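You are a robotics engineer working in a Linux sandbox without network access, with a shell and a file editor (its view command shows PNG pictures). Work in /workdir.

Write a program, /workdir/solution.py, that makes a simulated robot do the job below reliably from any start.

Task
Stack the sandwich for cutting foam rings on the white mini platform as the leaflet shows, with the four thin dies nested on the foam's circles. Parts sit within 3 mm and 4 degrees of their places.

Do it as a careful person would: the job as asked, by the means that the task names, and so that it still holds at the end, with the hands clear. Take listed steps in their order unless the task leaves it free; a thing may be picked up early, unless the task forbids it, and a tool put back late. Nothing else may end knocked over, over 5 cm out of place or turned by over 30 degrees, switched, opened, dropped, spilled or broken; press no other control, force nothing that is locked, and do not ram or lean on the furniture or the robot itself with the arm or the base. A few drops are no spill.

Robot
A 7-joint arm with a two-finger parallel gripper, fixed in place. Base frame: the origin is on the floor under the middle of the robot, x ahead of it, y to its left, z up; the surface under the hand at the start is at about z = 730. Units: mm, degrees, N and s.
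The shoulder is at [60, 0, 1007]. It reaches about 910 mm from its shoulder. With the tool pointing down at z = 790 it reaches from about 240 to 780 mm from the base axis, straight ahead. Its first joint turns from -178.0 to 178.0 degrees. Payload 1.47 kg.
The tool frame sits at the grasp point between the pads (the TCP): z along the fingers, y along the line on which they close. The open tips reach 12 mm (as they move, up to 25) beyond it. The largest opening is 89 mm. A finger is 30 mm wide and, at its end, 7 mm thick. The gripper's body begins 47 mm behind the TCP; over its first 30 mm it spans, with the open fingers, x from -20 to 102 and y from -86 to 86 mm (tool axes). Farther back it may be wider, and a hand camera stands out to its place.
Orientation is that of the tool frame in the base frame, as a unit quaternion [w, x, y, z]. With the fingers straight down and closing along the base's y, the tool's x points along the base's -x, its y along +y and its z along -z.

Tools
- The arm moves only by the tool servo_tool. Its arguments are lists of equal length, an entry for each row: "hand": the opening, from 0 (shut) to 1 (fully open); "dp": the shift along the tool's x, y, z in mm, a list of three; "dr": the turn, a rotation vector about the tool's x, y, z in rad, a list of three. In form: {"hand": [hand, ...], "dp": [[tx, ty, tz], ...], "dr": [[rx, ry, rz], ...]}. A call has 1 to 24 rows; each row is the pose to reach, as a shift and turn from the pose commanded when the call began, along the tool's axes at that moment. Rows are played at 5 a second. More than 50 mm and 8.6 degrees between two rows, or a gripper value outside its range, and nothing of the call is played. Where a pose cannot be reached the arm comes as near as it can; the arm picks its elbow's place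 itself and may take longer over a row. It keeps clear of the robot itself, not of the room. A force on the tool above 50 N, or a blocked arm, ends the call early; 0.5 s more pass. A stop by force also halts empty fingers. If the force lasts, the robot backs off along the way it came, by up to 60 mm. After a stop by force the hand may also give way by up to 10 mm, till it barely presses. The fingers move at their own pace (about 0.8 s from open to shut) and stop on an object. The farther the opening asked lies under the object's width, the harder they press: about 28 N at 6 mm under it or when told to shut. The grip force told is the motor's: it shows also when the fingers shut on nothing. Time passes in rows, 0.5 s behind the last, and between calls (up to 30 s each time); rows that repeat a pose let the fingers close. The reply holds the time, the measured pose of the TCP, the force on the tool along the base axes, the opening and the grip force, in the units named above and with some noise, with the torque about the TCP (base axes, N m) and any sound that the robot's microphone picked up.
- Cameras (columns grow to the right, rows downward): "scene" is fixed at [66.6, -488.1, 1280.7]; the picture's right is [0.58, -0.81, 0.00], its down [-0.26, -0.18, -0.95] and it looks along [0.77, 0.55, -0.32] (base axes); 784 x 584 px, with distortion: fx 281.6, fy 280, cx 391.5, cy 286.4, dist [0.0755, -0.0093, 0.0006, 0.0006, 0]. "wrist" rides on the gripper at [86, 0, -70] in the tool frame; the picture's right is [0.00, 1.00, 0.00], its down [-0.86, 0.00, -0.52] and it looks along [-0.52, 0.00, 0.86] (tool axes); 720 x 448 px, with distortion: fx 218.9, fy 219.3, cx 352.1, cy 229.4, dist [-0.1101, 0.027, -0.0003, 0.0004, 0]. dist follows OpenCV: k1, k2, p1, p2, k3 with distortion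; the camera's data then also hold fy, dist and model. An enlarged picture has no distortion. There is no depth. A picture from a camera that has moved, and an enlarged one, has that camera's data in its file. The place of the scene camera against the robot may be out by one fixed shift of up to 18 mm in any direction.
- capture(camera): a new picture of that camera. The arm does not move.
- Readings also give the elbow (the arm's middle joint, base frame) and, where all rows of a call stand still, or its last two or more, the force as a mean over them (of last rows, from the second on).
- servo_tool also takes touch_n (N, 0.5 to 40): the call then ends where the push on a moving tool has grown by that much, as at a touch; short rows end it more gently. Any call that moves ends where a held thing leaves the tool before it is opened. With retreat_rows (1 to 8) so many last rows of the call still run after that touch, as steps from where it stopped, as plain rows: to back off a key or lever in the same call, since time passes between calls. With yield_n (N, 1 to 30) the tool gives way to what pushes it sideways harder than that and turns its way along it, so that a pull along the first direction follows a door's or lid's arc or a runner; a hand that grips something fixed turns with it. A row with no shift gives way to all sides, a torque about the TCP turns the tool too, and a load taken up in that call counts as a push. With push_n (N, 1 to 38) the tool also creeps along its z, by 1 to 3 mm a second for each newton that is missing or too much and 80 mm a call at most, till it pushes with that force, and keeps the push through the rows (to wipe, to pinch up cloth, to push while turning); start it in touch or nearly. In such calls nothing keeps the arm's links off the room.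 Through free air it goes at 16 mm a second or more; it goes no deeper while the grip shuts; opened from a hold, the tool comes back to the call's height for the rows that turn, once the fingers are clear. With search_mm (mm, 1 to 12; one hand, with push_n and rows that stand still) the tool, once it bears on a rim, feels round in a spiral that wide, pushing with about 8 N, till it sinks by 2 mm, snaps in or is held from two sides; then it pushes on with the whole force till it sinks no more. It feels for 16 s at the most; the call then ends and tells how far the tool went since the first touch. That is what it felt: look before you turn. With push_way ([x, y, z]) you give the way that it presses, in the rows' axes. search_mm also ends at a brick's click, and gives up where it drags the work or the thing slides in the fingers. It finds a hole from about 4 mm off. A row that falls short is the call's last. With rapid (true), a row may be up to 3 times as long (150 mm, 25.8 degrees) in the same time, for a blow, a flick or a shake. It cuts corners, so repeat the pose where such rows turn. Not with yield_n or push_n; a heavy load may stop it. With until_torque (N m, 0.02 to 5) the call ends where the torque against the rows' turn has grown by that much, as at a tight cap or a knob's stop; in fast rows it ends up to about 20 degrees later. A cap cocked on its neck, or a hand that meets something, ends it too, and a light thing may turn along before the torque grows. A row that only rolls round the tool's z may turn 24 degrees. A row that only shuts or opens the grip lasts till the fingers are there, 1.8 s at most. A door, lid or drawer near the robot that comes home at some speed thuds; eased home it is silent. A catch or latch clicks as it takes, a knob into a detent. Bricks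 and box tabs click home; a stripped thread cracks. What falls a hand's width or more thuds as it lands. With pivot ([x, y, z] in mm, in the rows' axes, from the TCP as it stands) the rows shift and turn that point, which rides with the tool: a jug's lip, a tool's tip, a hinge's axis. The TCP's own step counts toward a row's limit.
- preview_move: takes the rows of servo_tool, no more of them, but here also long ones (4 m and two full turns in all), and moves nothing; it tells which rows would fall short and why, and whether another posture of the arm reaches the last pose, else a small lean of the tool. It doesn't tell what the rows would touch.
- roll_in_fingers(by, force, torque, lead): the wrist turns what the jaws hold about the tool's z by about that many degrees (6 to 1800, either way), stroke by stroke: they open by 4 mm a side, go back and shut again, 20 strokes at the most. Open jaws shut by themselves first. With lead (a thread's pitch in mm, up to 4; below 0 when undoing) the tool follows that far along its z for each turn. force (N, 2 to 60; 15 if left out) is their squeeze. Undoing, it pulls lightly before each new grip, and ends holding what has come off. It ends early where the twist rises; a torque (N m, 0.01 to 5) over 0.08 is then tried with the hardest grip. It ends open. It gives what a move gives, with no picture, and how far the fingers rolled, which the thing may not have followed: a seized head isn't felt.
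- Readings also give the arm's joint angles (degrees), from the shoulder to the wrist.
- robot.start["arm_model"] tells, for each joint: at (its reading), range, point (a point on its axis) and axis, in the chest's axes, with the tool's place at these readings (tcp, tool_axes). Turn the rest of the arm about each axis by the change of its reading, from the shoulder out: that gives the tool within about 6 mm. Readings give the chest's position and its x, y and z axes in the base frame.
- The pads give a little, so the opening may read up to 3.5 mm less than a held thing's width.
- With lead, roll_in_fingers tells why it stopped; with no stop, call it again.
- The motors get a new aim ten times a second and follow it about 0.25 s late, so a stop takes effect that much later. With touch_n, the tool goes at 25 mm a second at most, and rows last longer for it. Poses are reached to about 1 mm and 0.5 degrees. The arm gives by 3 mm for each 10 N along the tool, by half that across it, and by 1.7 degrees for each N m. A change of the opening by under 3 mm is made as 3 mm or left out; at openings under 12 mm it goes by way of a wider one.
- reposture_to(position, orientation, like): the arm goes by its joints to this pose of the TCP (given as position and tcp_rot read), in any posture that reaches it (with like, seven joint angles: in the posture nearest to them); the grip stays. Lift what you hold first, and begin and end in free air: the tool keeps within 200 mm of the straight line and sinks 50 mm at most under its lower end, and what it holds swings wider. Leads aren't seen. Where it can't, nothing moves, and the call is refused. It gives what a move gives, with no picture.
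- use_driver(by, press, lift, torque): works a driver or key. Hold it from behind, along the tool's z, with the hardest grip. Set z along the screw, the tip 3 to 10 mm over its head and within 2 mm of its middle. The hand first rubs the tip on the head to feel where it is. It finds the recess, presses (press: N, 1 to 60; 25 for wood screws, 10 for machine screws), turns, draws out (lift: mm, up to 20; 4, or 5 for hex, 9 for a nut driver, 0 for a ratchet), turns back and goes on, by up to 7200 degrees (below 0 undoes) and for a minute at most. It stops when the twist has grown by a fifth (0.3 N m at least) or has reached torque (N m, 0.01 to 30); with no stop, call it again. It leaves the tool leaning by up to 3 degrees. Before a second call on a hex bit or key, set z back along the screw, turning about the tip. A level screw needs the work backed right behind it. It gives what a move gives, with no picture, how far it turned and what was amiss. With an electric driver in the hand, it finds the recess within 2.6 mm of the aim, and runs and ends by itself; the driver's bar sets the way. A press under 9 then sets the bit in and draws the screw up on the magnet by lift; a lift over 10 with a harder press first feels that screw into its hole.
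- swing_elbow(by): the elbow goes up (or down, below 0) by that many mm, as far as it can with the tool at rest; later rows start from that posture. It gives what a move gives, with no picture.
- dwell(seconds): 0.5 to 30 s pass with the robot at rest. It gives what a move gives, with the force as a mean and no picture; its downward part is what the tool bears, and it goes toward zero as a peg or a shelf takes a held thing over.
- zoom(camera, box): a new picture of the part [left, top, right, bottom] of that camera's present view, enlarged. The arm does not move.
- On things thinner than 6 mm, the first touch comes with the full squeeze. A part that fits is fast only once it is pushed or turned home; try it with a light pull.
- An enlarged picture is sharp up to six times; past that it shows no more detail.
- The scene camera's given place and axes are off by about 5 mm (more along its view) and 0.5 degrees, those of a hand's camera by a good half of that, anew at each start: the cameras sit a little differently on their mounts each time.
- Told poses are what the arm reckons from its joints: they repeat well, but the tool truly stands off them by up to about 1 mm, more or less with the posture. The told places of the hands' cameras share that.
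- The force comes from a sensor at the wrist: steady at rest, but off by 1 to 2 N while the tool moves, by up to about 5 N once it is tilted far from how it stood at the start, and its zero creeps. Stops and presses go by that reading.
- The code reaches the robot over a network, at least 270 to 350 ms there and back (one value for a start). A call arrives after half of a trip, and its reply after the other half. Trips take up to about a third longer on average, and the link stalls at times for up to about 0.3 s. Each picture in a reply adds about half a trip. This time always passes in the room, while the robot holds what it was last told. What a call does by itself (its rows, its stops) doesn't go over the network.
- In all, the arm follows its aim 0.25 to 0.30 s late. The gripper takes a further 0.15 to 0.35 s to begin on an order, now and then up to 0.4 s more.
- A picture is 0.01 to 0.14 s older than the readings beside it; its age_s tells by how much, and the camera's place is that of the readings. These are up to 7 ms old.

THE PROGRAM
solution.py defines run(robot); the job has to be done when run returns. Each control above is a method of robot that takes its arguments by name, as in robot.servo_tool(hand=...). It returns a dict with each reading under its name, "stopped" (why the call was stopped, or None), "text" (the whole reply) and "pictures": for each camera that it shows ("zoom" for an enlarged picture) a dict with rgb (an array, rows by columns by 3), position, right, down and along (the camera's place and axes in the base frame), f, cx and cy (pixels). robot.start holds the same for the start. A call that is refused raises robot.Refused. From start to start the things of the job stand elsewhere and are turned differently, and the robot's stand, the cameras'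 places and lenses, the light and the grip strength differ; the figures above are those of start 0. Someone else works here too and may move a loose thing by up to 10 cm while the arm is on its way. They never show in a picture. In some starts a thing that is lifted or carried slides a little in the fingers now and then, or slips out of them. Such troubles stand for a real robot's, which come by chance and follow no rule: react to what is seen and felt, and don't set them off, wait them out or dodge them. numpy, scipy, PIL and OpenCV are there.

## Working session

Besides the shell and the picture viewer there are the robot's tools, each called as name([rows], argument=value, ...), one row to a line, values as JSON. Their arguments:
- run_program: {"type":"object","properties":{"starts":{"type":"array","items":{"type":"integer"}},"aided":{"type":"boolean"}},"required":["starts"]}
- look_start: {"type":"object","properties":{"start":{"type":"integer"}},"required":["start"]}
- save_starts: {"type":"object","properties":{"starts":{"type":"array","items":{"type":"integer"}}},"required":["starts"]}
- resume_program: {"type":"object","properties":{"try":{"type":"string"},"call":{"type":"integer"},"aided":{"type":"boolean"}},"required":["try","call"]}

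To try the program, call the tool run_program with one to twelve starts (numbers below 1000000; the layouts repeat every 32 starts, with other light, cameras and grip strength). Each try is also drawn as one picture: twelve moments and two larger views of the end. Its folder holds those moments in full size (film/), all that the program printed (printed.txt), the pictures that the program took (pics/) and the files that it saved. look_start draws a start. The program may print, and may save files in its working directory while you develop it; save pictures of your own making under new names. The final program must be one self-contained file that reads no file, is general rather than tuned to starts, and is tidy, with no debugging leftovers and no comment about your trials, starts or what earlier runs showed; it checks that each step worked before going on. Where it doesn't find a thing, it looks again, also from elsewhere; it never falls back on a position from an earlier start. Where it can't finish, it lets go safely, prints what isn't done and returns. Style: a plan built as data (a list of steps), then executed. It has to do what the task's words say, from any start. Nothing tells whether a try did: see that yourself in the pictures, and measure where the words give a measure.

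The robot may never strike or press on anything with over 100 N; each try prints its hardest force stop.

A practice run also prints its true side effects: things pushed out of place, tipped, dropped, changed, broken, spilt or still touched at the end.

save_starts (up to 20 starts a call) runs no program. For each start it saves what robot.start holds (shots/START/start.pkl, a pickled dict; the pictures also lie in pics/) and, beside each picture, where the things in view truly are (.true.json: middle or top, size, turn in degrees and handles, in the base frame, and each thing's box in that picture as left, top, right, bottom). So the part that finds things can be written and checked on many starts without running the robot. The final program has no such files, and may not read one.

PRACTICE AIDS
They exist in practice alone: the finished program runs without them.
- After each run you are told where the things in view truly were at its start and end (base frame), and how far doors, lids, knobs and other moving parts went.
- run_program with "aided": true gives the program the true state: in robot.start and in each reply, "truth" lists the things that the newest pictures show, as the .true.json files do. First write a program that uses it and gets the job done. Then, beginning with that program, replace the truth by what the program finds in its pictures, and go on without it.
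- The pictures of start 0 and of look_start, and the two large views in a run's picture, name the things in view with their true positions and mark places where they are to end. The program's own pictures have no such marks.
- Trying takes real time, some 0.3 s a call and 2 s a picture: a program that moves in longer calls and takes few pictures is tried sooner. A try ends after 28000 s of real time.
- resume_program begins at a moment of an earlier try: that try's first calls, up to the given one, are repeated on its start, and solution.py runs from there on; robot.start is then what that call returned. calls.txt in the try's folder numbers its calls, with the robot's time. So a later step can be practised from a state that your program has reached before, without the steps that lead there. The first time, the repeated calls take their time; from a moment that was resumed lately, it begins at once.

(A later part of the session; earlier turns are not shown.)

```bash
cd /workdir; head -75 runs/007_start0/printed.txt | cut -c1-260
```

```text
0 [(0, 0.3), (0.3, 0.3), (0.6, 1.3), (0.9, 1.2), (1.2, 1.2), (1.5, 1.2), (1.8, 2.6), (1.5, 2.6), (1.2, 1.1), (0.9, 1.2), (0.6, 1.2), (0.3, 1.2), (0, 0.6)]
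1 [(0, 0.3), (0.3, 0.3), (0.6, 0.3), (0.9, 0.8), (1.2, 0.7), (1.5, 0.7), (1.8, 2.0), (1.5, 2.0), (1.2, 1.1), (0.9, 0.6), (0.6, 0.6), (0.3, 0.6), (0, -0.2)]
2 [(0, -0.2), (0.3, -0.2), (0.6, -0.2), (0.9, 0.8), (1.2, 0.7), (1.5, 0.8), (1.8, 1.6), (1.5, 1.6), (1.2, 0.8), (0.9, 0.9), (0.6, 0.8), (0.3, -0.3), (0, -0.2)]
== black
    err [-0.6  -0.6   0.34]
    err [0.2  0.4  0.24]
    err [0.1  0.3  0.24]
    err [0.1  0.3  0.24]
SHORT [ 591.8        -219.6         776.22376915] clock: 56.3
position: [593.1, -219.7, 776.6]
tcp_rot: [0.001, 1.0, 0.003, 0.001]
contact_force: [0.1, 0.1, 0.6]
mean force: [-0.31, 0.23, 1.05]
torque: [-0.05, -0.03, 0.01]
gripper_width: 50.7
finger_force: 0.1
joint angles: [-14.4, 34.7, -9.1, 102.3, 7.5, 43.4, -27.6]
elbow: [261.0, -60.0, 1217.8]
joints allow a turn about the tool's z of: [230.0, -180.0]
chest position: [0.1, 0.1, 1007.1]
chest axes: [[1.0, 0.0, 0.0], [0.0, 1.0, 0.0], [0.0, 0.0, 1.0]]
stops so far: 1, the hardest at 50 N
stopped in row 2: the force on the tool passed its limit at 50 N (the readings are from after the stop); the commanded pose is now the measured one
  grip 50.7 0.1 [0.1, 0.1, 0.6] [593.1, -219.7, 776.6]
  lift 56.8 0.0 None
    err [-0.1   0.3   0.64]
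    err [-0.1   0.    0.34]
    err [ 0.4  -0.6  -0.76]
    err [-0.2  -0.1   0.54]
    truth {'name': 'black card spacer', 'centre': [591.0, -231.0, 757.0], 'size': [58.0, 124.0, 1.0], 'yaw': -90.0, 'tilt': 0, 'foot_top_z': [756.0, 757.0]}
  down touch [592.5, -95.3, 777.5] 756.355246170202 [-0.2, 0.0, 0.2] 57.2
    truth {'name': 'black card spacer', 'centre': [591.0, -231.0, 757.0], 'size': [58.0, 124.0, 1.0], 'yaw': -90.0, 'tilt': 0, 'foot_top_z': [756.0, 757.0]}
== green
    err [-0.9  -0.2   0.64]
    err [-0.1   0.6  -0.86]
    err [ 0.4  -0.5   0.74]
    err [-0.3   0.2  -0.56]
  grip 58.0 15.3 [-0.5, 0.0, -0.2] [591.3, 130.6, 774.6]
  lift 58.0 15.6 None
    err [ 0.9  -0.3   0.14]
    err [-0.2   0.1  -0.06]
    truth {'name': 'green mini pad', 'centre': [593.0, -95.0, 765.0], 'size': [58.0, 124.0, 3.0], 'yaw': -90.0, 'tilt': 0, 'foot_top_z': [763.0, 767.0]}
  down touch [592.2, -94.9, 777.3] 756.155246170202 [-0.5, 0.3, -0.4] 58.0
    truth {'name': 'green mini pad', 'centre': [593.0, -95.0, 758.0], 'size': [58.0, 124.0, 3.0], 'yaw': -90.0, 'tilt': 0, 'foot_top_z': [757.0, 760.0]}
== marked
    err [ 0.3   0.5  -0.86]
    err [-0.7  -0.3   0.14]
    err [ 0.3   0.3  -0.16]
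    err [ 0.3   0.3  -0.06]
  grip 58.0 3.7 [-0.5, 0.1, -0.2] [592.0, -319.0, 775.3]
  lift 58.0 4.4 None
    err [-0.6   1.2  -0.36]
    err [ 0.6  -1.3  -0.26]
    err [-0.2  -0.5   0.74]
    err [ 0.8   0.5  -0.16]
    truth {'name': 'marked foam strip', 'centre': [593.0, -96.0, 768.0], 'size': [58.0, 124.0, 2.0], 'yaw': -90.0, 'tilt': 0, 'foot_top_z': [767.0, 769.0]}
  down touch [592.8, -95.6, 784.3] 763.155246170202 [-0.5, 0.2, -0.4] 58.0
    truth {'name': 'marked foam strip', 'centre': [592.0, -95.0, 761.0], 'size': [58.0, 124.0, 2.0], 'yaw': -90.0, 'tilt': 0, 'foot_top_z': [760.0, 762.0]}
== tiny
    err [ 0.4  -0.2  -0.99]
    err [ 0.2  -0.1   1.01]
    err [-0.2   0.5  -0.29]
    err [ 0.2  -0.4  -0.09]
  grip 18.8 17.5 [-0.4, 0.0, 0.1] [630.3, -410.2, 779.5]
  lift 18.8 17.3 None
    err [ 0.    0.3  -0.09]
    truth {'name': 'tiny copper circle die', 'centre': [592.0, -95.0, 768.0], 'size': [19.0, 19.0, 1.0], 'yaw': -90.0, 'tilt': 0, 'foot_top_z': [768.0, 769.0]}
  down touch [592.4, -95.3, 786.9] 761.9922727742318 [-0.5, 0.0, 0.0] 18.8
    truth {'name': 'tiny copper circle die', 'centre': [592.0, -95.0, 762.0], 'size': [19.0, 19.0, 1.0], 'yaw': -90.0, 'tilt': 0, 'foot_top_z': [762.0, 763.0]}
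== small
    err [ 0.8  -0.2   0.18]
    err [-0.5   0.   -0.12]
    err [-0.5  -0.1  -0.22]
    err [ 0.8  -0.3  -0.12]
  grip 30.0 17.9 [-0.5, -0.1, -0.1] [555.7, 220.1, 778.2]
```

View /workdir/runs/007_start0/film.png

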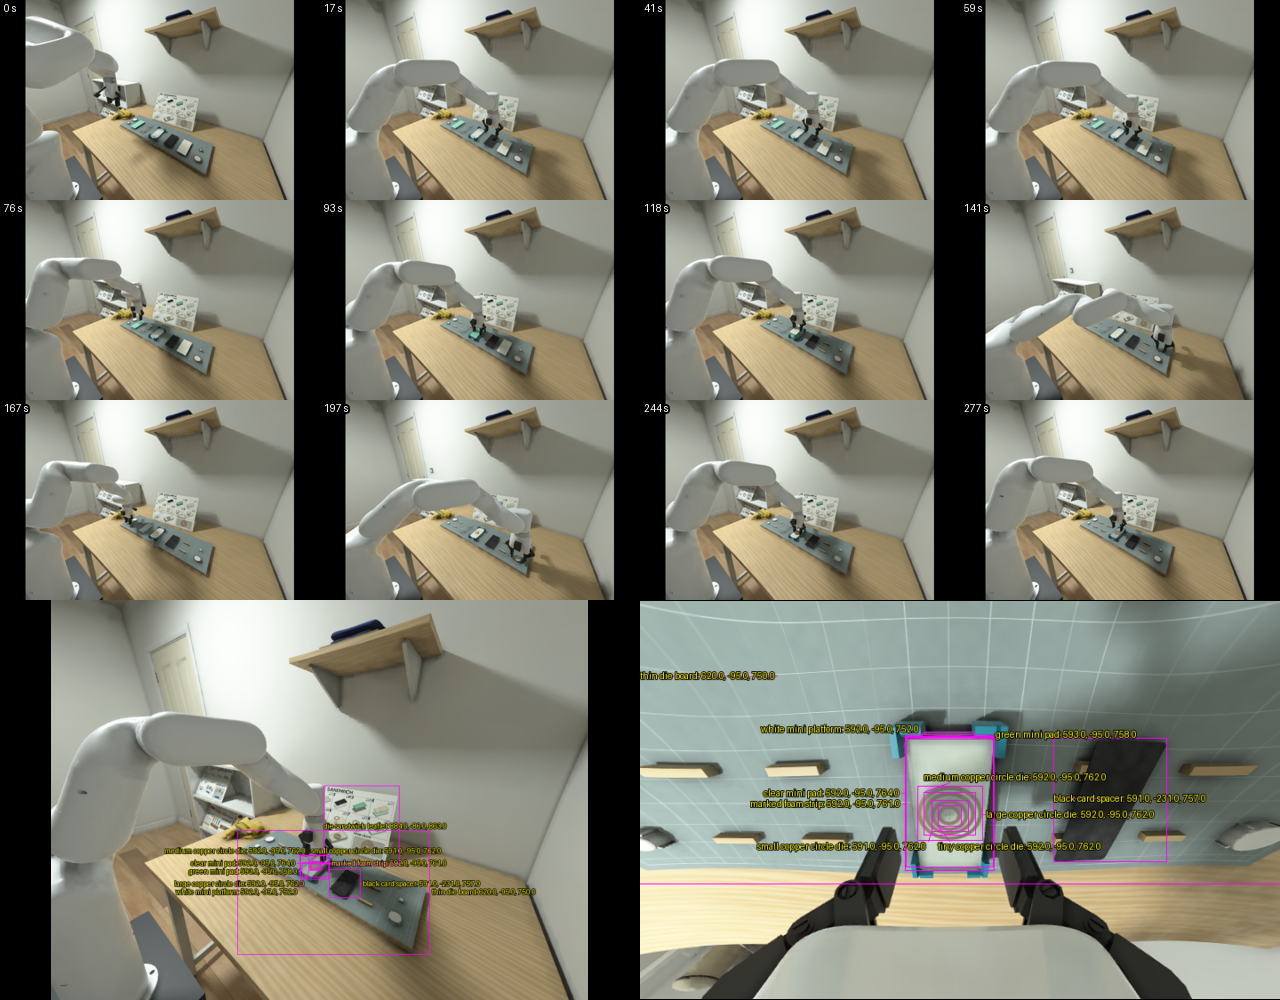

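```bash
cd /workdir; ls runs/007_start0/film; python3 -c "
from PIL import Image
import glob
f=sorted(glob.glob('runs/007_start0/film/*'))
ims=[Image.open(x) for x in f]
print([i.size for i in ims][:5])
W=Image.new('RGB',(1280,960))
for i,m in enumerate(ims[:4]):
    s=m.size[0]/784
    W.paste(m.crop([int(v*s) for v in (360,350,520,470)]).resize((640,480),Image.LANCZOS),((i%2)*640,(i//2)*480))
W.save('pics/m.png')
"; sed -n 38,52p runs/007_start0/calls.txt
```

```text
00_0s.png
01_17s.png
02_41s.png
03_59s.png
04_76s.png
05_93s.png
06_118s.png
07_141s.png
08_167s.png
09_197s.png
10_244s.png
11_277s.png
[(640, 400), (640, 400), (640, 400), (640, 400), (640, 400)]
38 43.4 s servo_tool
39 44.4 s servo_tool
40 45.4 s servo_tool
41 46.4 s servo_tool
42 47.4 s servo_tool
43 48.6 s servo_tool
44 49.8 s servo_tool
45 51.0 s servo_tool
46 52.2 s servo_tool
47 53.4 s servo_tool
48 54.6 s servo_tool
49 56.3 s servo_tool
50 57.7 s servo_tool
51 58.7 s servo_tool
52 60.3 s servo_tool
```

View /workdir/pics/m.png

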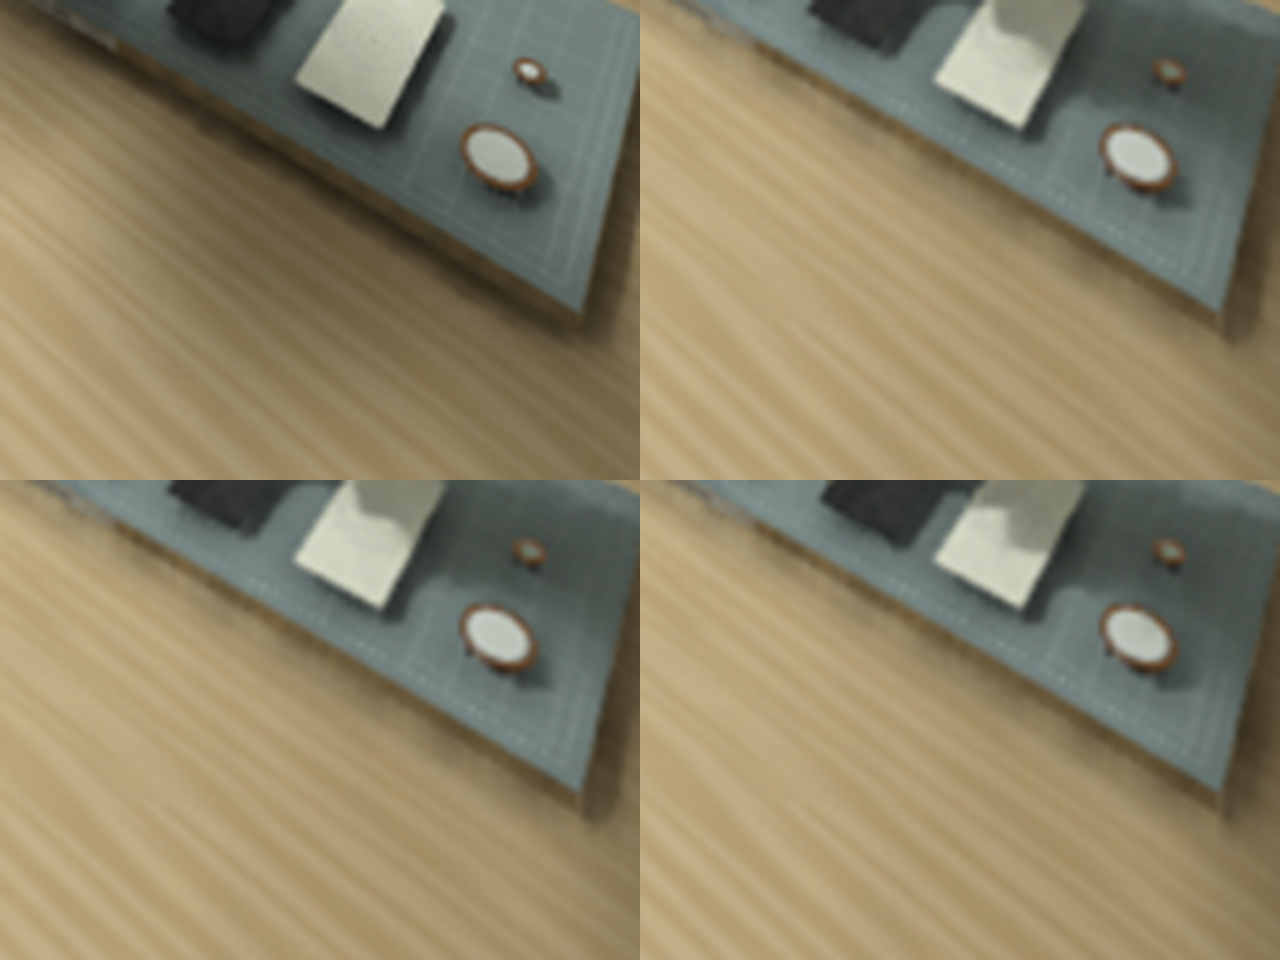

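```bash
cd /workdir; cat runs/002_start1/pics/000_wrist.json; echo; cat shots/1/pics/000_wrist.json; echo; python3 -c "
from PIL import Image
W=Image.new('RGB',(1440,448*3))
for i,s in enumerate([1,2,4,5,9,28]):
    W.paste(Image.open(f'shots/{s}/pics/000_wrist.png'),((i%2)*720,(i//2)*448))
W.save('pics/m.png')
"
```

```text
{"position": [333.0, -328.0, 1123.4], "right": [-0.0012, 1.0, -0.0018], "down": [0.8563, 0.0019, 0.5166], "along": [0.5166, -0.001, -0.8563], "f": 218.9, "cx": 352.1, "cy": 229.4, "fy": 219.3, "dist": [-0.1101, 0.027, -0.0003, 0.0004, 0], "model": "radial", "age_s": 0.033}
{"position": [333.0, -328.0, 1123.4], "right": [-0.0012, 1.0, -0.0018], "down": [0.8563, 0.0019, 0.5166], "along": [0.5166, -0.001, -0.8563], "f": 218.9, "cx": 352.1, "cy": 229.4, "fy": 219.3, "dist": [-0.1101, 0.027, -0.0003, 0.0004, 0], "model": "radial", "age_s": 0.033}
```

View /workdir/pics/m.png

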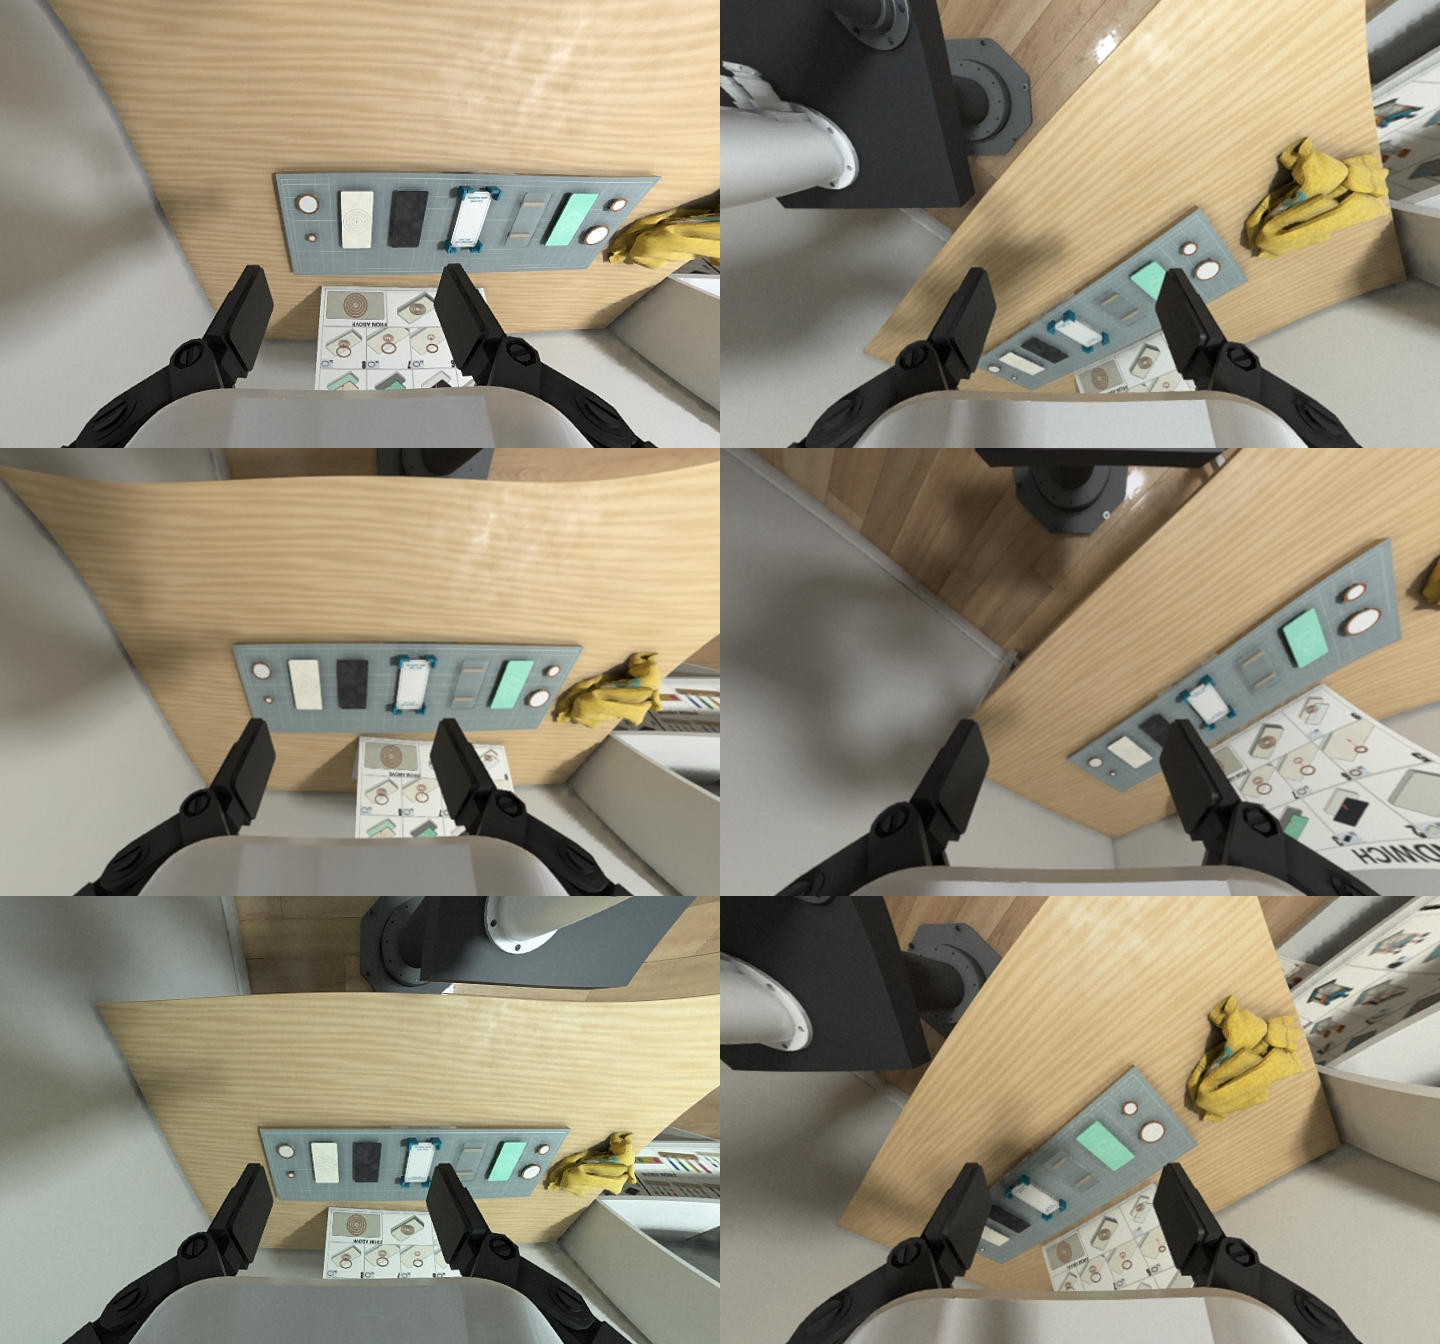

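```bash
cd /workdir; cat > lib.py <<'E'
import math
import numpy as np
from scipy.spatial.transform import Rotation

FULL_OPENING = 88.9
FINGER_HALF_WIDTH = 15.2

def rot_of(q):
    return Rotation.from_quat([q[1], q[2], q[3], q[0]]).as_matrix()
def quat_of(R):
    q = Rotation.from_matrix(R).as_quat(); return [q[3], q[0], q[1], q[2]]
def turn(axis, deg):
    return Rotation.from_euler(axis, deg, degrees=True).as_matrix()
def down(yaw, lean=0.0):
    return turn('z', yaw) @ np.diag([1.0, -1.0, -1.0]) @ turn('y', lean)
def tip_reach(op): return math.sqrt(55**2-(op/2-9)**2)-30.09
SH=np.array([60,0,1007.])
def stretch(p,R):
    w=np.array(p)-247*R[:,2]-SH
    al=w@R[:,2]; ac=np.linalg.norm(w-al*R[:,2])
    return math.hypot(al,ac-76)

def project(pic, P):
    d = np.asarray(P, float) - pic['position']
    x, y = d @ pic['right'] / (d @ pic['along']), d @ pic['down'] / (d @ pic['along'])
    if 'dist' in pic:
        k1, k2, p1, p2, k3 = pic['dist']; r2 = x*x + y*y; g = 1 + k1*r2 + k2*r2*r2 + k3*r2**3
        x, y = x*g + 2*p1*x*y + p2*(r2 + 2*x*x), y*g + p1*(r2 + 2*y*y) + 2*p2*x*y
    return np.stack([pic['cx'] + pic['f']*x, pic['cy'] + pic.get('fy', pic['f'])*y], -1)

class Arm:
    def __init__(s, robot):
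        s.r = robot
        s.last = robot.start
        s.sync()
        s.opening = FULL_OPENING
    def sync(s):
        s.p = np.array(s.last['position'], float); s.R = rot_of(s.last['tcp_rot'])
    def repost(s, p, R, like=None):
        kw = {} if like is None else dict(like=like)
        s.last = s.r.reposture_to(position=list(map(float,p)), orientation=quat_of(R), **kw); s.sync(); return s.last
    def go(s, p, R=None, opening=None, step=30, ang=6, hold=0, **kw):
        R = s.R if R is None else R
        s.opening = s.opening if opening is None else opening
        hand = min(1,s.opening/FULL_OPENING)
        p = np.array(p, float)
        while True:
            d = s.R.T @ (p - s.p)
            rv = Rotation.from_matrix(s.R.T @ R).as_rotvec()
            n = max(1, math.ceil(np.linalg.norm(d) / step), math.ceil(np.degrees(np.linalg.norm(rv)) / ang))
            m = min(n, 24 - hold)
            fr = [(i + 1) / n for i in range(m)]
            fr += [fr[-1]] * hold
            s.last = s.r.servo_tool(hand=[hand] * len(fr), dp=[(d * f).tolist() for f in fr], dr=[(rv * f).tolist() for f in fr], **kw)
            s.p = s.p + s.R @ d * fr[-1]
            s.R = s.R @ Rotation.from_rotvec(rv * fr[-1]).as_matrix()
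            if s.last['stopped'] or np.linalg.norm(s.p - s.last['position']) > 4:
                if 'as much as was asked' not in (s.last['stopped'] or ''): print('SHORT', p.round(1), s.last['position'], s.last['gripper_width'], s.last['text'].split('chest axes')[1][50:])
                s.sync()
                return s.last
            if m == n: return s.last
E
cat > body.py <<'E'
import pickle
LOG=[]
def snap(a,tag,P=None,half=None):
    if P is None:
        r=a.r.capture(camera='wrist'); pic=r['pictures']['wrist']
    else:
        s=a.r.start; w=dict(s['pictures']['wrist']); R0=rot_of(s['tcp_rot']); R=rot_of(a.last['tcp_rot'])
        w['position']=a.last['position']+R@R0.T@(w['position']-s['position'])
        for k in('right','down','along'): w[k]=R@R0.T@w[k]
        u,v=project(w,P)
        r=a.r.zoom(camera='wrist',box=[int(max(0,u-half)),int(max(0,v-half*.622)),int(min(720,u+half)),int(min(448,v+half*.622))]); pic=r['pictures']['zoom']
    T={t['name'].split()[0]:t for t in r.get('truth',[])}
    TR.update(T)
    LOG.append(dict(tag=tag,pic=pic,position=a.last['position'],tcp_rot=a.last['tcp_rot'],width=a.last['gripper_width'],truth=dict(TR),keys=list(r)))
    return T
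TR={}
def brief(t): return (t['centre'],t['yaw'],t['tilt'],t['foot_top_z']) if t else None
def tcp_for(c,ztip,R,w,d):
    lean=math.degrees(math.asin(R[2,0])); th=math.radians(lean)
    corner=np.array([-FINGER_HALF_WIDTH,0,tip_reach(w)])
    h=R[:,0]*[1,1,0]; h/=np.linalg.norm(h)
    off=FINGER_HALF_WIDTH if lean<1 else min(FINGER_HALF_WIDTH,0.5*(d+.5)*(1/math.tan(th)-math.tan(th)))
    return np.array([c[0],c[1],ztip])-off*h-R@corner
def run(robot):
    try: job(robot)
    finally: pickle.dump(LOG,open('log.pkl','wb'))
def job(robot):
    a = Arm(robot)
    for t in robot.start['truth']: TR[t['name'].split()[0]]=t
    LOG.append(dict(tag='start',pic=robot.start['pictures']['wrist'],scene=robot.start['pictures']['scene'],position=a.last['position'],tcp_rot=a.last['tcp_rot'],truth=dict(TR)))
    Y=TR['black']['yaw']+90; u=turn('z',Y)[:,0]; v=turn('z',Y)[:,1]
    C=np.array(TR['black']['centre'])+125*v; C[2]=0
    P=C-120*u+[0,0,1000]; hd=math.degrees(math.atan2(P[1],P[0]-60))
    a.repost(P, down(Y), like=[hd,0,0,110,0,65,hd-Y])
    a.go(C-20*u+[0,0,960],down(Y,15)); snap(a,'cal0')
    for i,(dy,ln,z) in enumerate(((50,0,850),(-50,0,850),(0,28,840),(0,0,820))):
        a.go(C+[0,0,z],down(Y+dy,ln)); snap(a,f'cal{i+1}')
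    z=757
    for key,w,th in (('black',58,1),('green',58,3),('marked',58,2),('tiny',19,0),('small',30,0),('medium',41,0),('large',52,1),('clear',58,3)):
        d=2.5
        c=np.array(TR[key]['centre']); c0=c
        for lean in (0,10,14,18,22,26,30):
            R=down(Y,lean)
            if stretch(tcp_for(c,790,R,w,d),R)<636: break
        a.go(tcp_for(c,795,R,w,d),R,opening=w+24)
        snap(a,key+'_look'); snap(a,key+'_lookz',[c[0],c[1],757],90 if w<58 else 170)
        c=np.array(TR[key]['centre']); Yp=TR[key]['yaw']+90 if w==58 else Y
        print('==',key,'lean',lean,'moved',c-c0,Yp-Y,a.last['joint angles'])
        R=down(Yp,lean); op=w+12
        a.go(tcp_for(c,765,R,w,d),R,opening=op)
        r=a.go(tcp_for(c,740,R,w,d),step=1.5,touch_n=2.5)
        zb=r['position'][2]+(R@[-FINGER_HALF_WIDTH,0,tip_reach(op)])[2]
        a.go(tcp_for(c,zb+9-d,R,w,d),hold=1)
        zt=a.last['position'][2]+(R@[-FINGER_HALF_WIDTH,0,tip_reach(w)])[2]
        r=a.go(a.p,opening=w-(2 if key!='marked' else 4),hold=4); print('  board',round(zb,1),'depth',round(756-zt,1),'grip',r['gripper_width'],r['finger_force'])
        a.go(tcp_for(c,785,R,w,d),step=10)
        T=snap(a,key+'_lift'); print('  lift',(TR[key]['centre']-c)[:2],brief(T.get(key))[1:] if key in T else None,a.last['gripper_width'],a.last['finger_force'])
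        R=down(Y,lean)
        r=a.go(tcp_for(C,785,R,w,d),R)
        if r['stopped']: 
            snap(a,key+'_lost'); print('  LOST',brief(TR[key])); a.go(a.p+[0,0,60]); snap(a,key+'_lost2'); z+=0; continue
        a.go(tcp_for(C,772 if w==58 else z+3,R,w,d),step=6)
        snap(a,key+'_hover'); snap(a,key+'_hoverz',[C[0],C[1],z+3],90 if w<58 else 170)
        print('  hover',(TR[key]['centre']-C).round(1)[:2],brief(TR[key])[1:],'tip',round(a.last['position'][2]+(R@[-FINGER_HALF_WIDTH,0,tip_reach(w)])[2],1),a.last['gripper_width'],a.last['finger_force'])
        r=a.go(tcp_for(C,z-3,R,w,d),step=1,touch_n=2); print('  down',r['stopped'] and 'touch',round(r['position'][2]+(R@[-FINGER_HALF_WIDTH,0,tip_reach(w)])[2]-z,1))
        a.go(a.p,opening=w+10,hold=3)
        a.go(tcp_for(C,790,R,w,d),step=15,opening=w+10)
        a.go(a.p,opening=88)
        snap(a,key+'_placed'); snap(a,key+'_placedz',[C[0],C[1],z+3],70 if w<58 else 170)
        print('  placed',(TR[key]['centre']-C).round(1)[:2],brief(TR[key])[1:])
        z+=th
E
cat lib.py body.py > solution.py
```

```text
(no output)
```

run_program(starts=[0,1,4,5], aided=true)

```text
start 0: the program ran to its end; ended at 244 s after 163 calls; force stops 0; side effects: none; picture: runs/008_start0/film.png
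truly, at the start (base frame, mm): black card spacer middle [592.0, -220.0, 756.0], turned -90.0 degrees; green mini pad middle [592.0, 130.0, 757.0], turned -90.0 degrees; marked foam strip middle [592.0, -320.0, 757.0], turned -90.0 degrees; tiny copper circle die middle [630.0, -410.0, 757.0], turned -90.0 degrees; small copper circle die middle [555.0, 220.0, 757.0], turned -90.0 degrees; medium copper circle die middle [555.0, -410.0, 757.0], turned -90.0 degrees; large copper circle die middle [630.0, 220.0, 757.0], turned -90.0 degrees; clear mini pad middle [592.0, 30.0, 757.0], turned -90.0 degrees; white mini platform middle [592.0, -95.0, 752.0], turned -90.0 degrees; thin die board middle [620.0, -95.0, 750.0], turned -90.0 degrees; yellow t-shirt middle [635.0, 416.0, 758.0], its own corners (two of the hem, then the upper outer ends) [[698.0, 398.0, 732.0], [669.0, 485.0, 732.0], [639.0, 512.0, 731.0], [679.0, 334.0, 731.0]], the middle of its top edge [535.0, 437.0, 732.0], 21% lying open
truly, at the end (base frame, mm): black card spacer middle [593.0, -94.0, 757.0], turned -90.0 degrees; green mini pad middle [592.0, -95.0, 759.0], turned -90.0 degrees; marked foam strip middle [592.0, -95.0, 762.0], turned -90.0 degrees; tiny copper circle die middle [592.0, -95.0, 763.0], turned -90.0 degrees; small copper circle die middle [593.0, -95.0, 763.0], turned -90.0 degrees; medium copper circle die middle [593.0, -95.0, 763.0], turned -90.0 degrees; large copper circle die middle [592.0, -96.0, 763.0], turned -90.0 degrees; clear mini pad middle [592.0, -95.0, 765.0], turned -90.0 degrees; white mini platform middle [592.0, -95.0, 752.0], turned -90.0 degrees; thin die board middle [620.0, -95.0, 750.0], turned -90.0 degrees; die sandwich leaflet middle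 [884.0, -86.0, 863.0], turned -84.0 degrees
== black lean 0 moved [0. 0. 0.] 0.0 [-18.1, 30.3, -4.9, 101.7, 3.4, 48.0, -24.8]
  board 747.3 depth 2.1 grip 58.0 18.0
  lift [0. 0.] (-90.0, 0, [787.0, 788.0]) 58.0 17.8
  hover [0. 0.] (-90.0, 1, [774.0, 776.0]) tip 771.7 58.0 17.9
  down touch -0.7
  placed [0. 1.] (-90.0, 0, [757.0, 758.0])
== green lean 0 moved [0. 0. 0.] 0.0 [11.7, 25.5, 2.4, 109.4, -2.0, 45.1, 15.3]
  board 747.2 depth 2.1 grip 58.0 17.9
  lift [-1.  0.] (-90.0, 0, [787.0, 790.0]) 58.0 17.9
  hover [-1.  0.] (-90.0, 0, [774.0, 777.0]) tip 772.0 58.0 17.8
  down touch -0.6
  placed [0. 0.] (-90.0, 0, [758.0, 761.0])
== marked lean 0 moved [0. 0. 0.] 0.0 [-26.5, 38.5, -5.8, 88.2, 4.6, 53.4, -33.7]
  board 747.2 depth 2.3 grip 58.0 13.2
  lift [0. 0.] (-90.0, 1, [787.0, 790.0]) 58.0 13.8
  hover [0. 0.] (-90.0, 0, [775.0, 778.0]) tip 772.2 58.0 13.2
  down touch -0.2
  placed [0. 0.] (-90.0, 0, [761.0, 763.0])
== tiny lean 0 moved [0. 0. 0.] 0.0 [-33.2, 59.1, -5.3, 51.1, 4.9, 69.9, -37.6]
  board 747.2 depth 2.9 grip 18.8 18.1
  lift [0. 0.] (-90.0, 0, [788.0, 789.0]) 18.8 18.3
  hover [0. 1.] (-90.0, 0, [767.0, 769.0]) tip 764.6 18.8 17.7
  down touch 0.1
  placed [0. 1.] (-90.0, 0, [763.0, 764.0])
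== small lean 0 moved [0. 0. 0.] 0.0 [18.8, 24.2, 5.7, 110.7, -3.7, 45.3, 26.6]
  board 747.3 depth 2.9 grip 30.0 17.7
  lift [0. 0.] (-90.0, 0, [788.0, 789.0]) 30.0 17.7
  hover [1. 0.] (-90.0, 0, [768.0, 770.0]) tip 765.3 30.0 18.1
  down touch 0.0
  placed [1. 0.] (-90.0, 0, [763.0, 764.0])
== medium lean 0 moved [0. 0. 0.] 0.0 [-34.6, 43.0, -6.7, 80.1, 5.2, 57.4, -42.5]
  board 747.2 depth 2.2 grip 40.9 18.6
  lift [0. 0.] (-90.0, 1, [788.0, 789.0]) 40.9 18.0
  hover [1. 0.] (-90.0, 1, [769.0, 771.0]) tip 766.2 40.9 18.4
  down touch 0.0
  placed [1. 0.] (-90.0, 0, [763.0, 764.0])
== large lean 0 moved [0. 0. 0.] 0.0 [18.1, 36.4, 3.8, 91.3, -3.0, 52.3, 23.0]
  board 747.0 depth 2.5 grip 52.1 18.4
  lift [0. 0.] (-90.0, 0, [787.0, 789.0]) 52.1 18.7
  hover [0. 0.] (-90.0, 0, [769.0, 770.0]) tip 765.8 52.1 18.9
  down touch 0.1
  placed [ 0. -1.] (-90.0, 0, [763.0, 764.0])
== clear lean 0 moved [0. 0. 0.] 0.0 [2.2, 23.1, 1.1, 112.9, -0.8, 44.0, 3.8]
  board 747.2 depth 1.8 grip 58.0 18.2
  lift [0. 0.] (-90.0, 0, [787.0, 790.0]) 58.0 17.6
  hover [0. 0.] (-90.0, 0, [774.0, 777.0]) tip 771.8 58.0 17.7
  down touch -1.8
  placed [0. 0.] (-90.0, 0, [764.0, 767.0])

start 1: the program ran to its end; ended at 258 s after 163 calls; force stops 0; side effects: none; picture: runs/008_start1/film.png
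truly, at the start (base frame, mm): black card spacer middle [542.0, -220.0, 756.0], turned -90.0 degrees; green mini pad middle [542.0, 130.0, 757.0], turned -90.0 degrees; marked foam strip middle [542.0, -320.0, 757.0], turned -90.0 degrees; tiny copper circle die middle [580.0, -410.0, 757.0], turned -90.0 degrees; small copper circle die middle [505.0, 220.0, 757.0], turned -90.0 degrees; medium copper circle die middle [505.0, -410.0, 757.0], turned -90.0 degrees; large copper circle die middle [580.0, 220.0, 757.0], turned -90.0 degrees; clear mini pad middle [542.0, 30.0, 757.0], turned -90.0 degrees; white mini platform middle [542.0, -95.0, 752.0], turned -90.0 degrees; thin die board middle [570.0, -95.0, 750.0], turned -90.0 degrees
truly, at the end (base frame, mm): black card spacer middle [543.0, -95.0, 757.0], turned -90.0 degrees; green mini pad middle [542.0, -95.0, 759.0], turned -90.0 degrees; marked foam strip middle [542.0, -94.0, 762.0], turned -90.0 degrees; tiny copper circle die middle [542.0, -95.0, 763.0], turned -90.0 degrees; small copper circle die middle [543.0, -95.0, 763.0], turned -89.0 degrees; medium copper circle die middle [542.0, -95.0, 763.0], turned -93.0 degrees; large copper circle die middle [543.0, -96.0, 763.0], turned -89.0 degrees; clear mini pad middle [542.0, -95.0, 765.0], turned -90.0 degrees; white mini platform middle [542.0, -95.0, 752.0], turned -90.0 degrees; thin die board middle [570.0, -95.0, 750.0], turned -90.0 degrees; die sandwich leaflet middle [841.0, -199.0, 863.0], turned -93.0 degrees
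== black lean 0 moved [0. 0. 0.] 0.0 [-15.8, 22.9, -9.3, 113.8, 5.5, 43.6, -28.4]
  board 747.3 depth 2.2 grip 58.1 17.9
  lift [0. 0.] (-90.0, 0, [787.0, 788.0]) 58.1 18.0
  hover [1. 0.] (-90.0, 1, [774.0, 776.0]) tip 771.9 58.1 17.6
  down touch 7.4
  placed [1. 0.] (-90.0, 0, [757.0, 758.0])
== green lean 0 moved [0. 0. 0.] 0.0 [13.4, 17.7, 1.8, 121.5, -0.7, 40.7, 15.7]
  board 747.3 depth 1.8 grip 58.1 18.0
  lift [0. 0.] (-90.0, 0, [787.0, 790.0]) 58.1 17.9
  hover [0. 0.] (-90.0, 0, [774.0, 778.0]) tip 772.3 58.1 18.2
  down touch -0.5
  placed [0. 0.] (-90.0, 0, [758.0, 761.0])
== marked lean 0 moved [0. 0. 0.] 0.0 [-25.1, 31.2, -9.7, 100.6, 6.7, 48.9, -38.0]
  board 747.1 depth 2.6 grip 58.1 9.1
  lift [-1.  0.] (-90.0, 0, [788.0, 790.0]) 58.1 9.2
  hover [0. 1.] (-90.0, 1, [774.0, 777.0]) tip 771.4 58.1 9.1
  down touch 0.1
  placed [0. 1.] (-90.0, 0, [761.0, 763.0])
== tiny lean 0 moved [0. 0. 0.] 0.0 [-32.2, 47.3, -9.0, 72.5, 7.5, 60.8, -41.9]
  board 747.4 depth 1.7 grip 18.9 17.9
  lift [0. 1.] (-90.0, 0, [787.0, 788.0]) 18.9 18.3
  hover [0. 0.] (-90.0, 0, [767.0, 768.0]) tip 764.6 18.9 18.4
  down touch 0.2
  placed [0. 0.] (-90.0, 0, [763.0, 764.0])
== small lean 0 moved [0. 0. 0.] 0.0 [19.4, 17.1, 6.9, 121.7, -3.3, 41.2, 29.1]
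  board 747.2 depth 2.4 grip 30.1 17.4
  lift [0. 0.] (-90.0, 0, [788.0, 789.0]) 30.1 17.4
  hover [1. 0.] (-89.0, 0, [768.0, 770.0]) tip 765.9 30.1 18.0
  down touch 0.1
  placed [1. 0.] (-89.0, 0, [763.0, 764.0])
== medium lean 0 moved [0. 0. 0.] 0.0 [-34.2, 35.8, -10.3, 92.8, 7.5, 52.2, -47.4]
  board 747.2 depth 3.1 grip 40.9 18.4
  lift [0. 0.] (-90.0, 0, [788.0, 789.0]) 40.9 18.1
  hover [0. 0.] (-92.0, 4, [770.0, 775.0]) tip 766.8 40.9 17.9
  down touch 0.1
  placed [0. 0.] (-93.0, 0, [763.0, 764.0])
== large lean 0 moved [0. 0. 0.] 0.0 [18.5, 28.0, 4.9, 104.9, -2.8, 46.9, 25.1]
  board 747.2 depth 2.1 grip 52.1 17.8
  lift [0. 0.] (-90.0, 0, [787.0, 788.0]) 52.1 18.6
  hover [ 1. -1.] (-89.0, 0, [769.0, 770.0]) tip 766.6 52.1 18.5
  down touch -0.1
  placed [ 1. -1.] (-89.0, 0, [763.0, 764.0])
== clear lean 0 moved [0. 0. 0.] 0.0 [2.7, 15.3, 1.0, 124.9, -0.6, 39.8, 4.3]
  board 747.2 depth 2.2 grip 58.1 18.3
  lift [0. 0.] (-90.0, 0, [788.0, 791.0]) 58.1 18.1
  hover [0. 0.] (-90.0, 0, [775.0, 778.0]) tip 772.2 58.1 18.1
  down touch -0.9
  placed [0. 0.] (-90.0, 0, [764.0, 767.0])

start 4: the program ran to its end; ended at 247 s after 163 calls; force stops 0; side effects: none; picture: runs/008_start4/film.png
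truly, at the start (base frame, mm): black card spacer middle [592.0, -320.0, 756.0], turned -90.0 degrees; green mini pad middle [592.0, 30.0, 757.0], turned -90.0 degrees; marked foam strip middle [592.0, -420.0, 757.0], turned -90.0 degrees; small copper circle die middle [555.0, 120.0, 757.0], turned -90.0 degrees; medium copper circle die middle [555.0, -510.0, 757.0], turned -90.0 degrees; large copper circle die middle [630.0, 120.0, 757.0], turned -90.0 degrees; clear mini pad middle [592.0, -70.0, 757.0], turned -90.0 degrees; white mini platform middle [592.0, -195.0, 752.0], turned -90.0 degrees; thin die board middle [620.0, -195.0, 750.0], turned -90.0 degrees
truly, at the end (base frame, mm): green mini pad middle [593.0, -195.0, 759.0], turned -90.0 degrees; marked foam strip middle [593.0, -195.0, 762.0], turned -90.0 degrees; tiny copper circle die middle [593.0, -196.0, 763.0], turned -90.0 degrees; small copper circle die middle [591.0, -196.0, 763.0], turned -90.0 degrees; medium copper circle die middle [592.0, -195.0, 763.0], turned -90.0 degrees; large copper circle die middle [592.0, -196.0, 763.0], turned -91.0 degrees; clear mini pad middle [593.0, -195.0, 765.0], turned -90.0 degrees; white mini platform middle [592.0, -195.0, 752.0], turned -90.0 degrees; thin die board middle [620.0, -195.0, 750.0], turned -90.0 degrees; die sandwich leaflet middle [884.0, -106.0, 863.0], turned -97.0 degrees
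== black lean 0 moved [0. 0. 0.] 0.0 [-28.6, 38.5, -3.2, 87.9, 2.3, 53.7, -32.1]
  board 747.0 depth 1.8 grip 58.0 18.0
  lift [0. 0.] (-90.0, 0, [787.0, 788.0]) 58.0 18.0
  hover [0. 0.] (-90.0, 0, [774.0, 775.0]) tip 772.3 58.0 18.3
  down touch -0.8
  placed [0. 0.] (-90.0, 0, [757.0, 758.0])
== green lean 0 moved [0. 0. 0.] 0.0 [0.4, 23.1, 3.1, 113.1, -2.1, 43.8, 4.9]
  board 746.9 depth 2.4 grip 58.0 18.2
  lift [-1.  0.] (-90.0, 0, [787.0, 791.0]) 58.0 18.4
  hover [0. 0.] (-90.0, 0, [775.0, 778.0]) tip 772.4 58.0 18.5
  down touch 5.2
  placed [1. 0.] (-90.0, 0, [758.0, 761.0])
== marked lean 0 moved [0. 0. 0.] 0.0 [-35.9, 51.7, -4.0, 65.0, 3.5, 63.4, -40.2]
  board 746.8 depth 2.5 grip 58.0 10.5
  lift [0. 0.] (-90.0, 0, [787.0, 789.0]) 58.0 10.8
  hover [ 2. -1.] (-90.0, 0, [774.0, 777.0]) tip 771.8 58.0 10.5
  down touch 4.6
  placed [0. 0.] (-90.0, 0, [761.0, 763.0])
== tiny lean 22 moved [0. 0. 0.] 0.0 [-48.0, 61.3, 5.1, 52.4, 14.6, 51.8, -53.9]
  board 746.7 depth 2.7 grip 18.7 18.0
  lift [ 1. -1.] (-90.0, 0, [787.0, 789.0]) 18.7 17.5
  hover [ 1. -1.] (-90.0, 0, [768.0, 770.0]) tip 765.8 18.7 17.7
  down touch -0.5
  placed [1. 0.] (-90.0, 0, [763.0, 764.0])
== small lean 0 moved [0. 0. 0.] 0.0 [9.6, 19.0, 4.4, 118.7, -2.7, 42.4, 15.7]
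  board 747.0 depth 2.8 grip 29.9 18.1
  lift [0. 0.] (-90.0, 0, [788.0, 789.0]) 29.9 17.7
  hover [-1.  0.] (-90.0, 0, [768.0, 769.0]) tip 764.6 29.9 17.6
  down touch -0.2
  placed [-1.  0.] (-90.0, 0, [763.0, 764.0])
== medium lean 10 moved [0. 0. 0.] 0.0 [-46.2, 53.5, -2.6, 62.9, 11.2, 57.5, -52.8]
  board 746.9 depth 3.7 grip 40.8 16.8
  lift [ 0. -1.] (-90.0, 0, [788.0, 789.0]) 40.8 16.4
  hover [0. 0.] (-90.0, 0, [769.0, 770.0]) tip 765.6 40.8 15.8
  down touch -0.2
  placed [0. 0.] (-90.0, 0, [763.0, 764.0])
== large lean 0 moved [0. 0. 0.] 0.0 [9.7, 30.8, 2.5, 100.5, -1.5, 48.4, 12.7]
  board 747.1 depth 2.3 grip 52.0 18.6
  lift [0. 1.] (-90.0, 0, [787.0, 789.0]) 52.0 18.3
  hover [0. 0.] (-90.0, 0, [768.0, 770.0]) tip 765.7 52.0 18.4
  down touch -0.3
  placed [ 0. -1.] (-91.0, 0, [763.0, 764.0])
== clear lean 0 moved [0. 0. 0.] 0.0 [-6.3, 23.6, -1.2, 112.1, 0.4, 44.4, -7.7]
  board 747.1 depth 2.5 grip 58.0 18.2
  lift [0. 0.] (-90.0, 0, [788.0, 791.0]) 58.0 17.8
  hover [1. 0.] (-90.0, 1, [773.0, 777.0]) tip 771.2 58.0 18.1
  down touch -0.8
  placed [1. 0.] (-90.0, 0, [764.0, 767.0])

start 5: the program ran to its end; ended at 270 s after 163 calls; force stops 0; side effects: none; picture: runs/008_start5/film.png
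truly, at the start (base frame, mm): black card spacer middle [680.0, 228.0, 756.0], turned -45.0 degrees; green mini pad middle [433.0, 475.0, 757.0], turned -45.0 degrees; marked foam strip middle [751.0, 157.0, 757.0], turned -45.0 degrees; tiny copper circle die middle [841.0, 120.0, 757.0], turned -45.0 degrees; small copper circle die middle [343.0, 513.0, 757.0], turned -45.0 degrees; medium copper circle die middle [788.0, 67.0, 757.0], turned -45.0 degrees; large copper circle die middle [396.0, 566.0, 757.0], turned -45.0 degrees; clear mini pad middle [503.0, 404.0, 757.0], turned -45.0 degrees
truly, at the end (base frame, mm): green mini pad middle [592.0, 317.0, 759.0], turned -45.0 degrees; marked foam strip middle [593.0, 316.0, 762.0], turned -45.0 degrees; tiny copper circle die middle [593.0, 318.0, 763.0], turned -45.0 degrees; small copper circle die middle [592.0, 316.0, 763.0], turned -45.0 degrees; medium copper circle die middle [592.0, 318.0, 763.0], turned -46.0 degrees; large copper circle die middle [591.0, 315.0, 764.0], turned -45.0 degrees; clear mini pad middle [592.0, 317.0, 766.0], turned -45.0 degrees; white mini platform middle [592.0, 316.0, 752.0], turned -45.0 degrees; thin die board middle [612.0, 336.0, 750.0], turned -45.0 degrees; die sandwich leaflet middle [768.0, 537.0, 863.0], turned -44.0 degrees
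== black lean 0 moved [0. 0. 0.] 0.0 [24.7, 47.1, -6.9, 73.4, 6.1, 59.8, -28.0]
  board 747.4 depth 2.5 grip 58.0 18.5
  lift [0. 0.] (-45.0, 0, [787.0, 789.0]) 58.0 18.3
  hover [-0.6 -0.4] (-45.0, 1, [773.0, 775.0]) tip 771.8 58.0 18.1
  down touch -0.3
  placed [ 0.4 -0.4] (-45.0, 0, [757.0, 758.0])
== green lean 0 moved [0. 0. 0.] 0.0 [52.7, 34.9, -1.0, 93.8, 0.7, 51.2, 6.5]
  board 747.6 depth 2.3 grip 58.0 18.5
  lift [0. 0.] (-45.0, 0, [787.0, 790.0]) 58.0 19.5
  hover [0.4 0.6] (-45.0, 0, [774.0, 777.0]) tip 771.5 58.0 18.5
  down touch 5.0
  placed [0.4 0.6] (-45.0, 0, [758.0, 761.0])
== marked lean 0 moved [0. 0. 0.] 0.0 [14.1, 62.3, -3.0, 45.8, 2.9, 72.0, -33.6]
  board 747.2 depth 1.9 grip 58.0 9.4
  lift [0. 1.] (-45.0, 0, [787.0, 789.0]) 58.0 9.9
  hover [0.4 0.6] (-45.0, 0, [773.0, 776.0]) tip 772.1 58.0 9.5
  down touch 2.7
  placed [ 0.4 -0.4] (-45.0, 0, [761.0, 763.0])
== tiny lean 26 moved [0. 0. 0.] 0.0 [1.2, 65.5, 9.0, 46.8, 11.6, 48.8, -47.9]
  board 747.2 depth 1.8 grip 18.7 18.5
  lift [1. 0.] (-45.0, 0, [788.0, 789.0]) 18.7 18.1
  hover [0.4 1.6] (-45.0, 0, [769.0, 771.0]) tip 766.4 18.7 18.0
  down touch 0.0
  placed [1.4 1.6] (-45.0, 0, [763.0, 764.0])
== small lean 0 moved [0. 0. 0.] 0.0 [59.6, 31.7, 1.8, 98.6, -1.0, 49.6, 16.9]
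  board 747.4 depth 2.0 grip 29.9 19.0
  lift [1. 0.] (-45.0, 1, [787.0, 788.0]) 29.9 18.3
  hover [ 0.4 -0.4] (-45.0, 1, [768.0, 770.0]) tip 766.2 29.9 18.2
  down touch 0.2
  placed [ 0.4 -0.4] (-45.0, 0, [763.0, 764.0])
== medium lean 10 moved [0. 0. 0.] 0.0 [3.2, 60.3, 0.8, 50.8, 6.8, 61.8, -44.6]
  board 747.3 depth 2.6 grip 40.7 18.6
  lift [1. 0.] (-45.0, 0, [787.0, 789.0]) 40.7 19.1
  hover [1.4 0.6] (-45.0, 0, [768.0, 770.0]) tip 765.5 40.7 18.7
  down touch 0.1
  placed [0.4 1.6] (-45.0, 0, [763.0, 764.0])
== large lean 0 moved [0. 0. 0.] 0.0 [56.2, 46.3, 4.5, 74.6, -4.0, 59.1, 16.6]
  board 747.4 depth 1.7 grip 51.8 18.7
  lift [0. 0.] (-45.0, 0, [787.0, 789.0]) 51.8 18.8
  hover [-0.6 -1.4] (-45.0, 0, [769.0, 771.0]) tip 767.0 51.8 19.1
  down touch 0.4
  placed [-0.6 -1.4] (-45.0, 1, [763.0, 766.0])
== clear lean 0 moved [0. 0. 0.] 0.0 [38.8, 34.5, 4.4, 94.8, -3.5, 51.0, -0.2]
  board 747.7 depth 1.5 grip 58.0 18.6
  lift [1. 1.] (-45.0, 0, [787.0, 790.0]) 58.0 18.3
  hover [1.4 0.6] (-45.0, 0, [774.0, 777.0]) tip 771.5 58.0 19.0
  down touch 1.6
  placed [0.4 0.6] (-45.0, 1, [763.0, 769.0])
```

```bash
cd /workdir; cat > mont.py <<'E'
import pickle,sys,numpy as np
from PIL import Image, ImageDraw
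def mont(ims,cols=2,name='pics/m.png',scale=1):
    h=max(i.shape[0] for i in ims); w=max(i.shape[1] for i in ims)
    W=np.zeros((h*((len(ims)+cols-1)//cols),w*cols,3),np.uint8)
    for i,m in enumerate(ims):
        if m.ndim==2: m=np.dstack([m]*3)
        W[i//cols*h:i//cols*h+m.shape[0],i%cols*w:i%cols*w+m.shape[1]]=np.clip(m,0,255)
    im=Image.fromarray(W)
    if scale!=1: im=im.resize((int(im.width*scale),int(im.height*scale)),Image.LANCZOS)
    im.save(name)
if __name__=='__main__':
    L={e['tag']:e for e in pickle.load(open(sys.argv[1]+'/log.pkl','rb'))}
    mont([L[t]['pic']['rgb'] for t in sys.argv[2:]])
E
python3 mont.py runs/008_start5 cal0 cal4 clear_lookz black_hoverz tiny_hoverz large_hoverz large_placedz clear_hoverz
```

```text
(no output)
```

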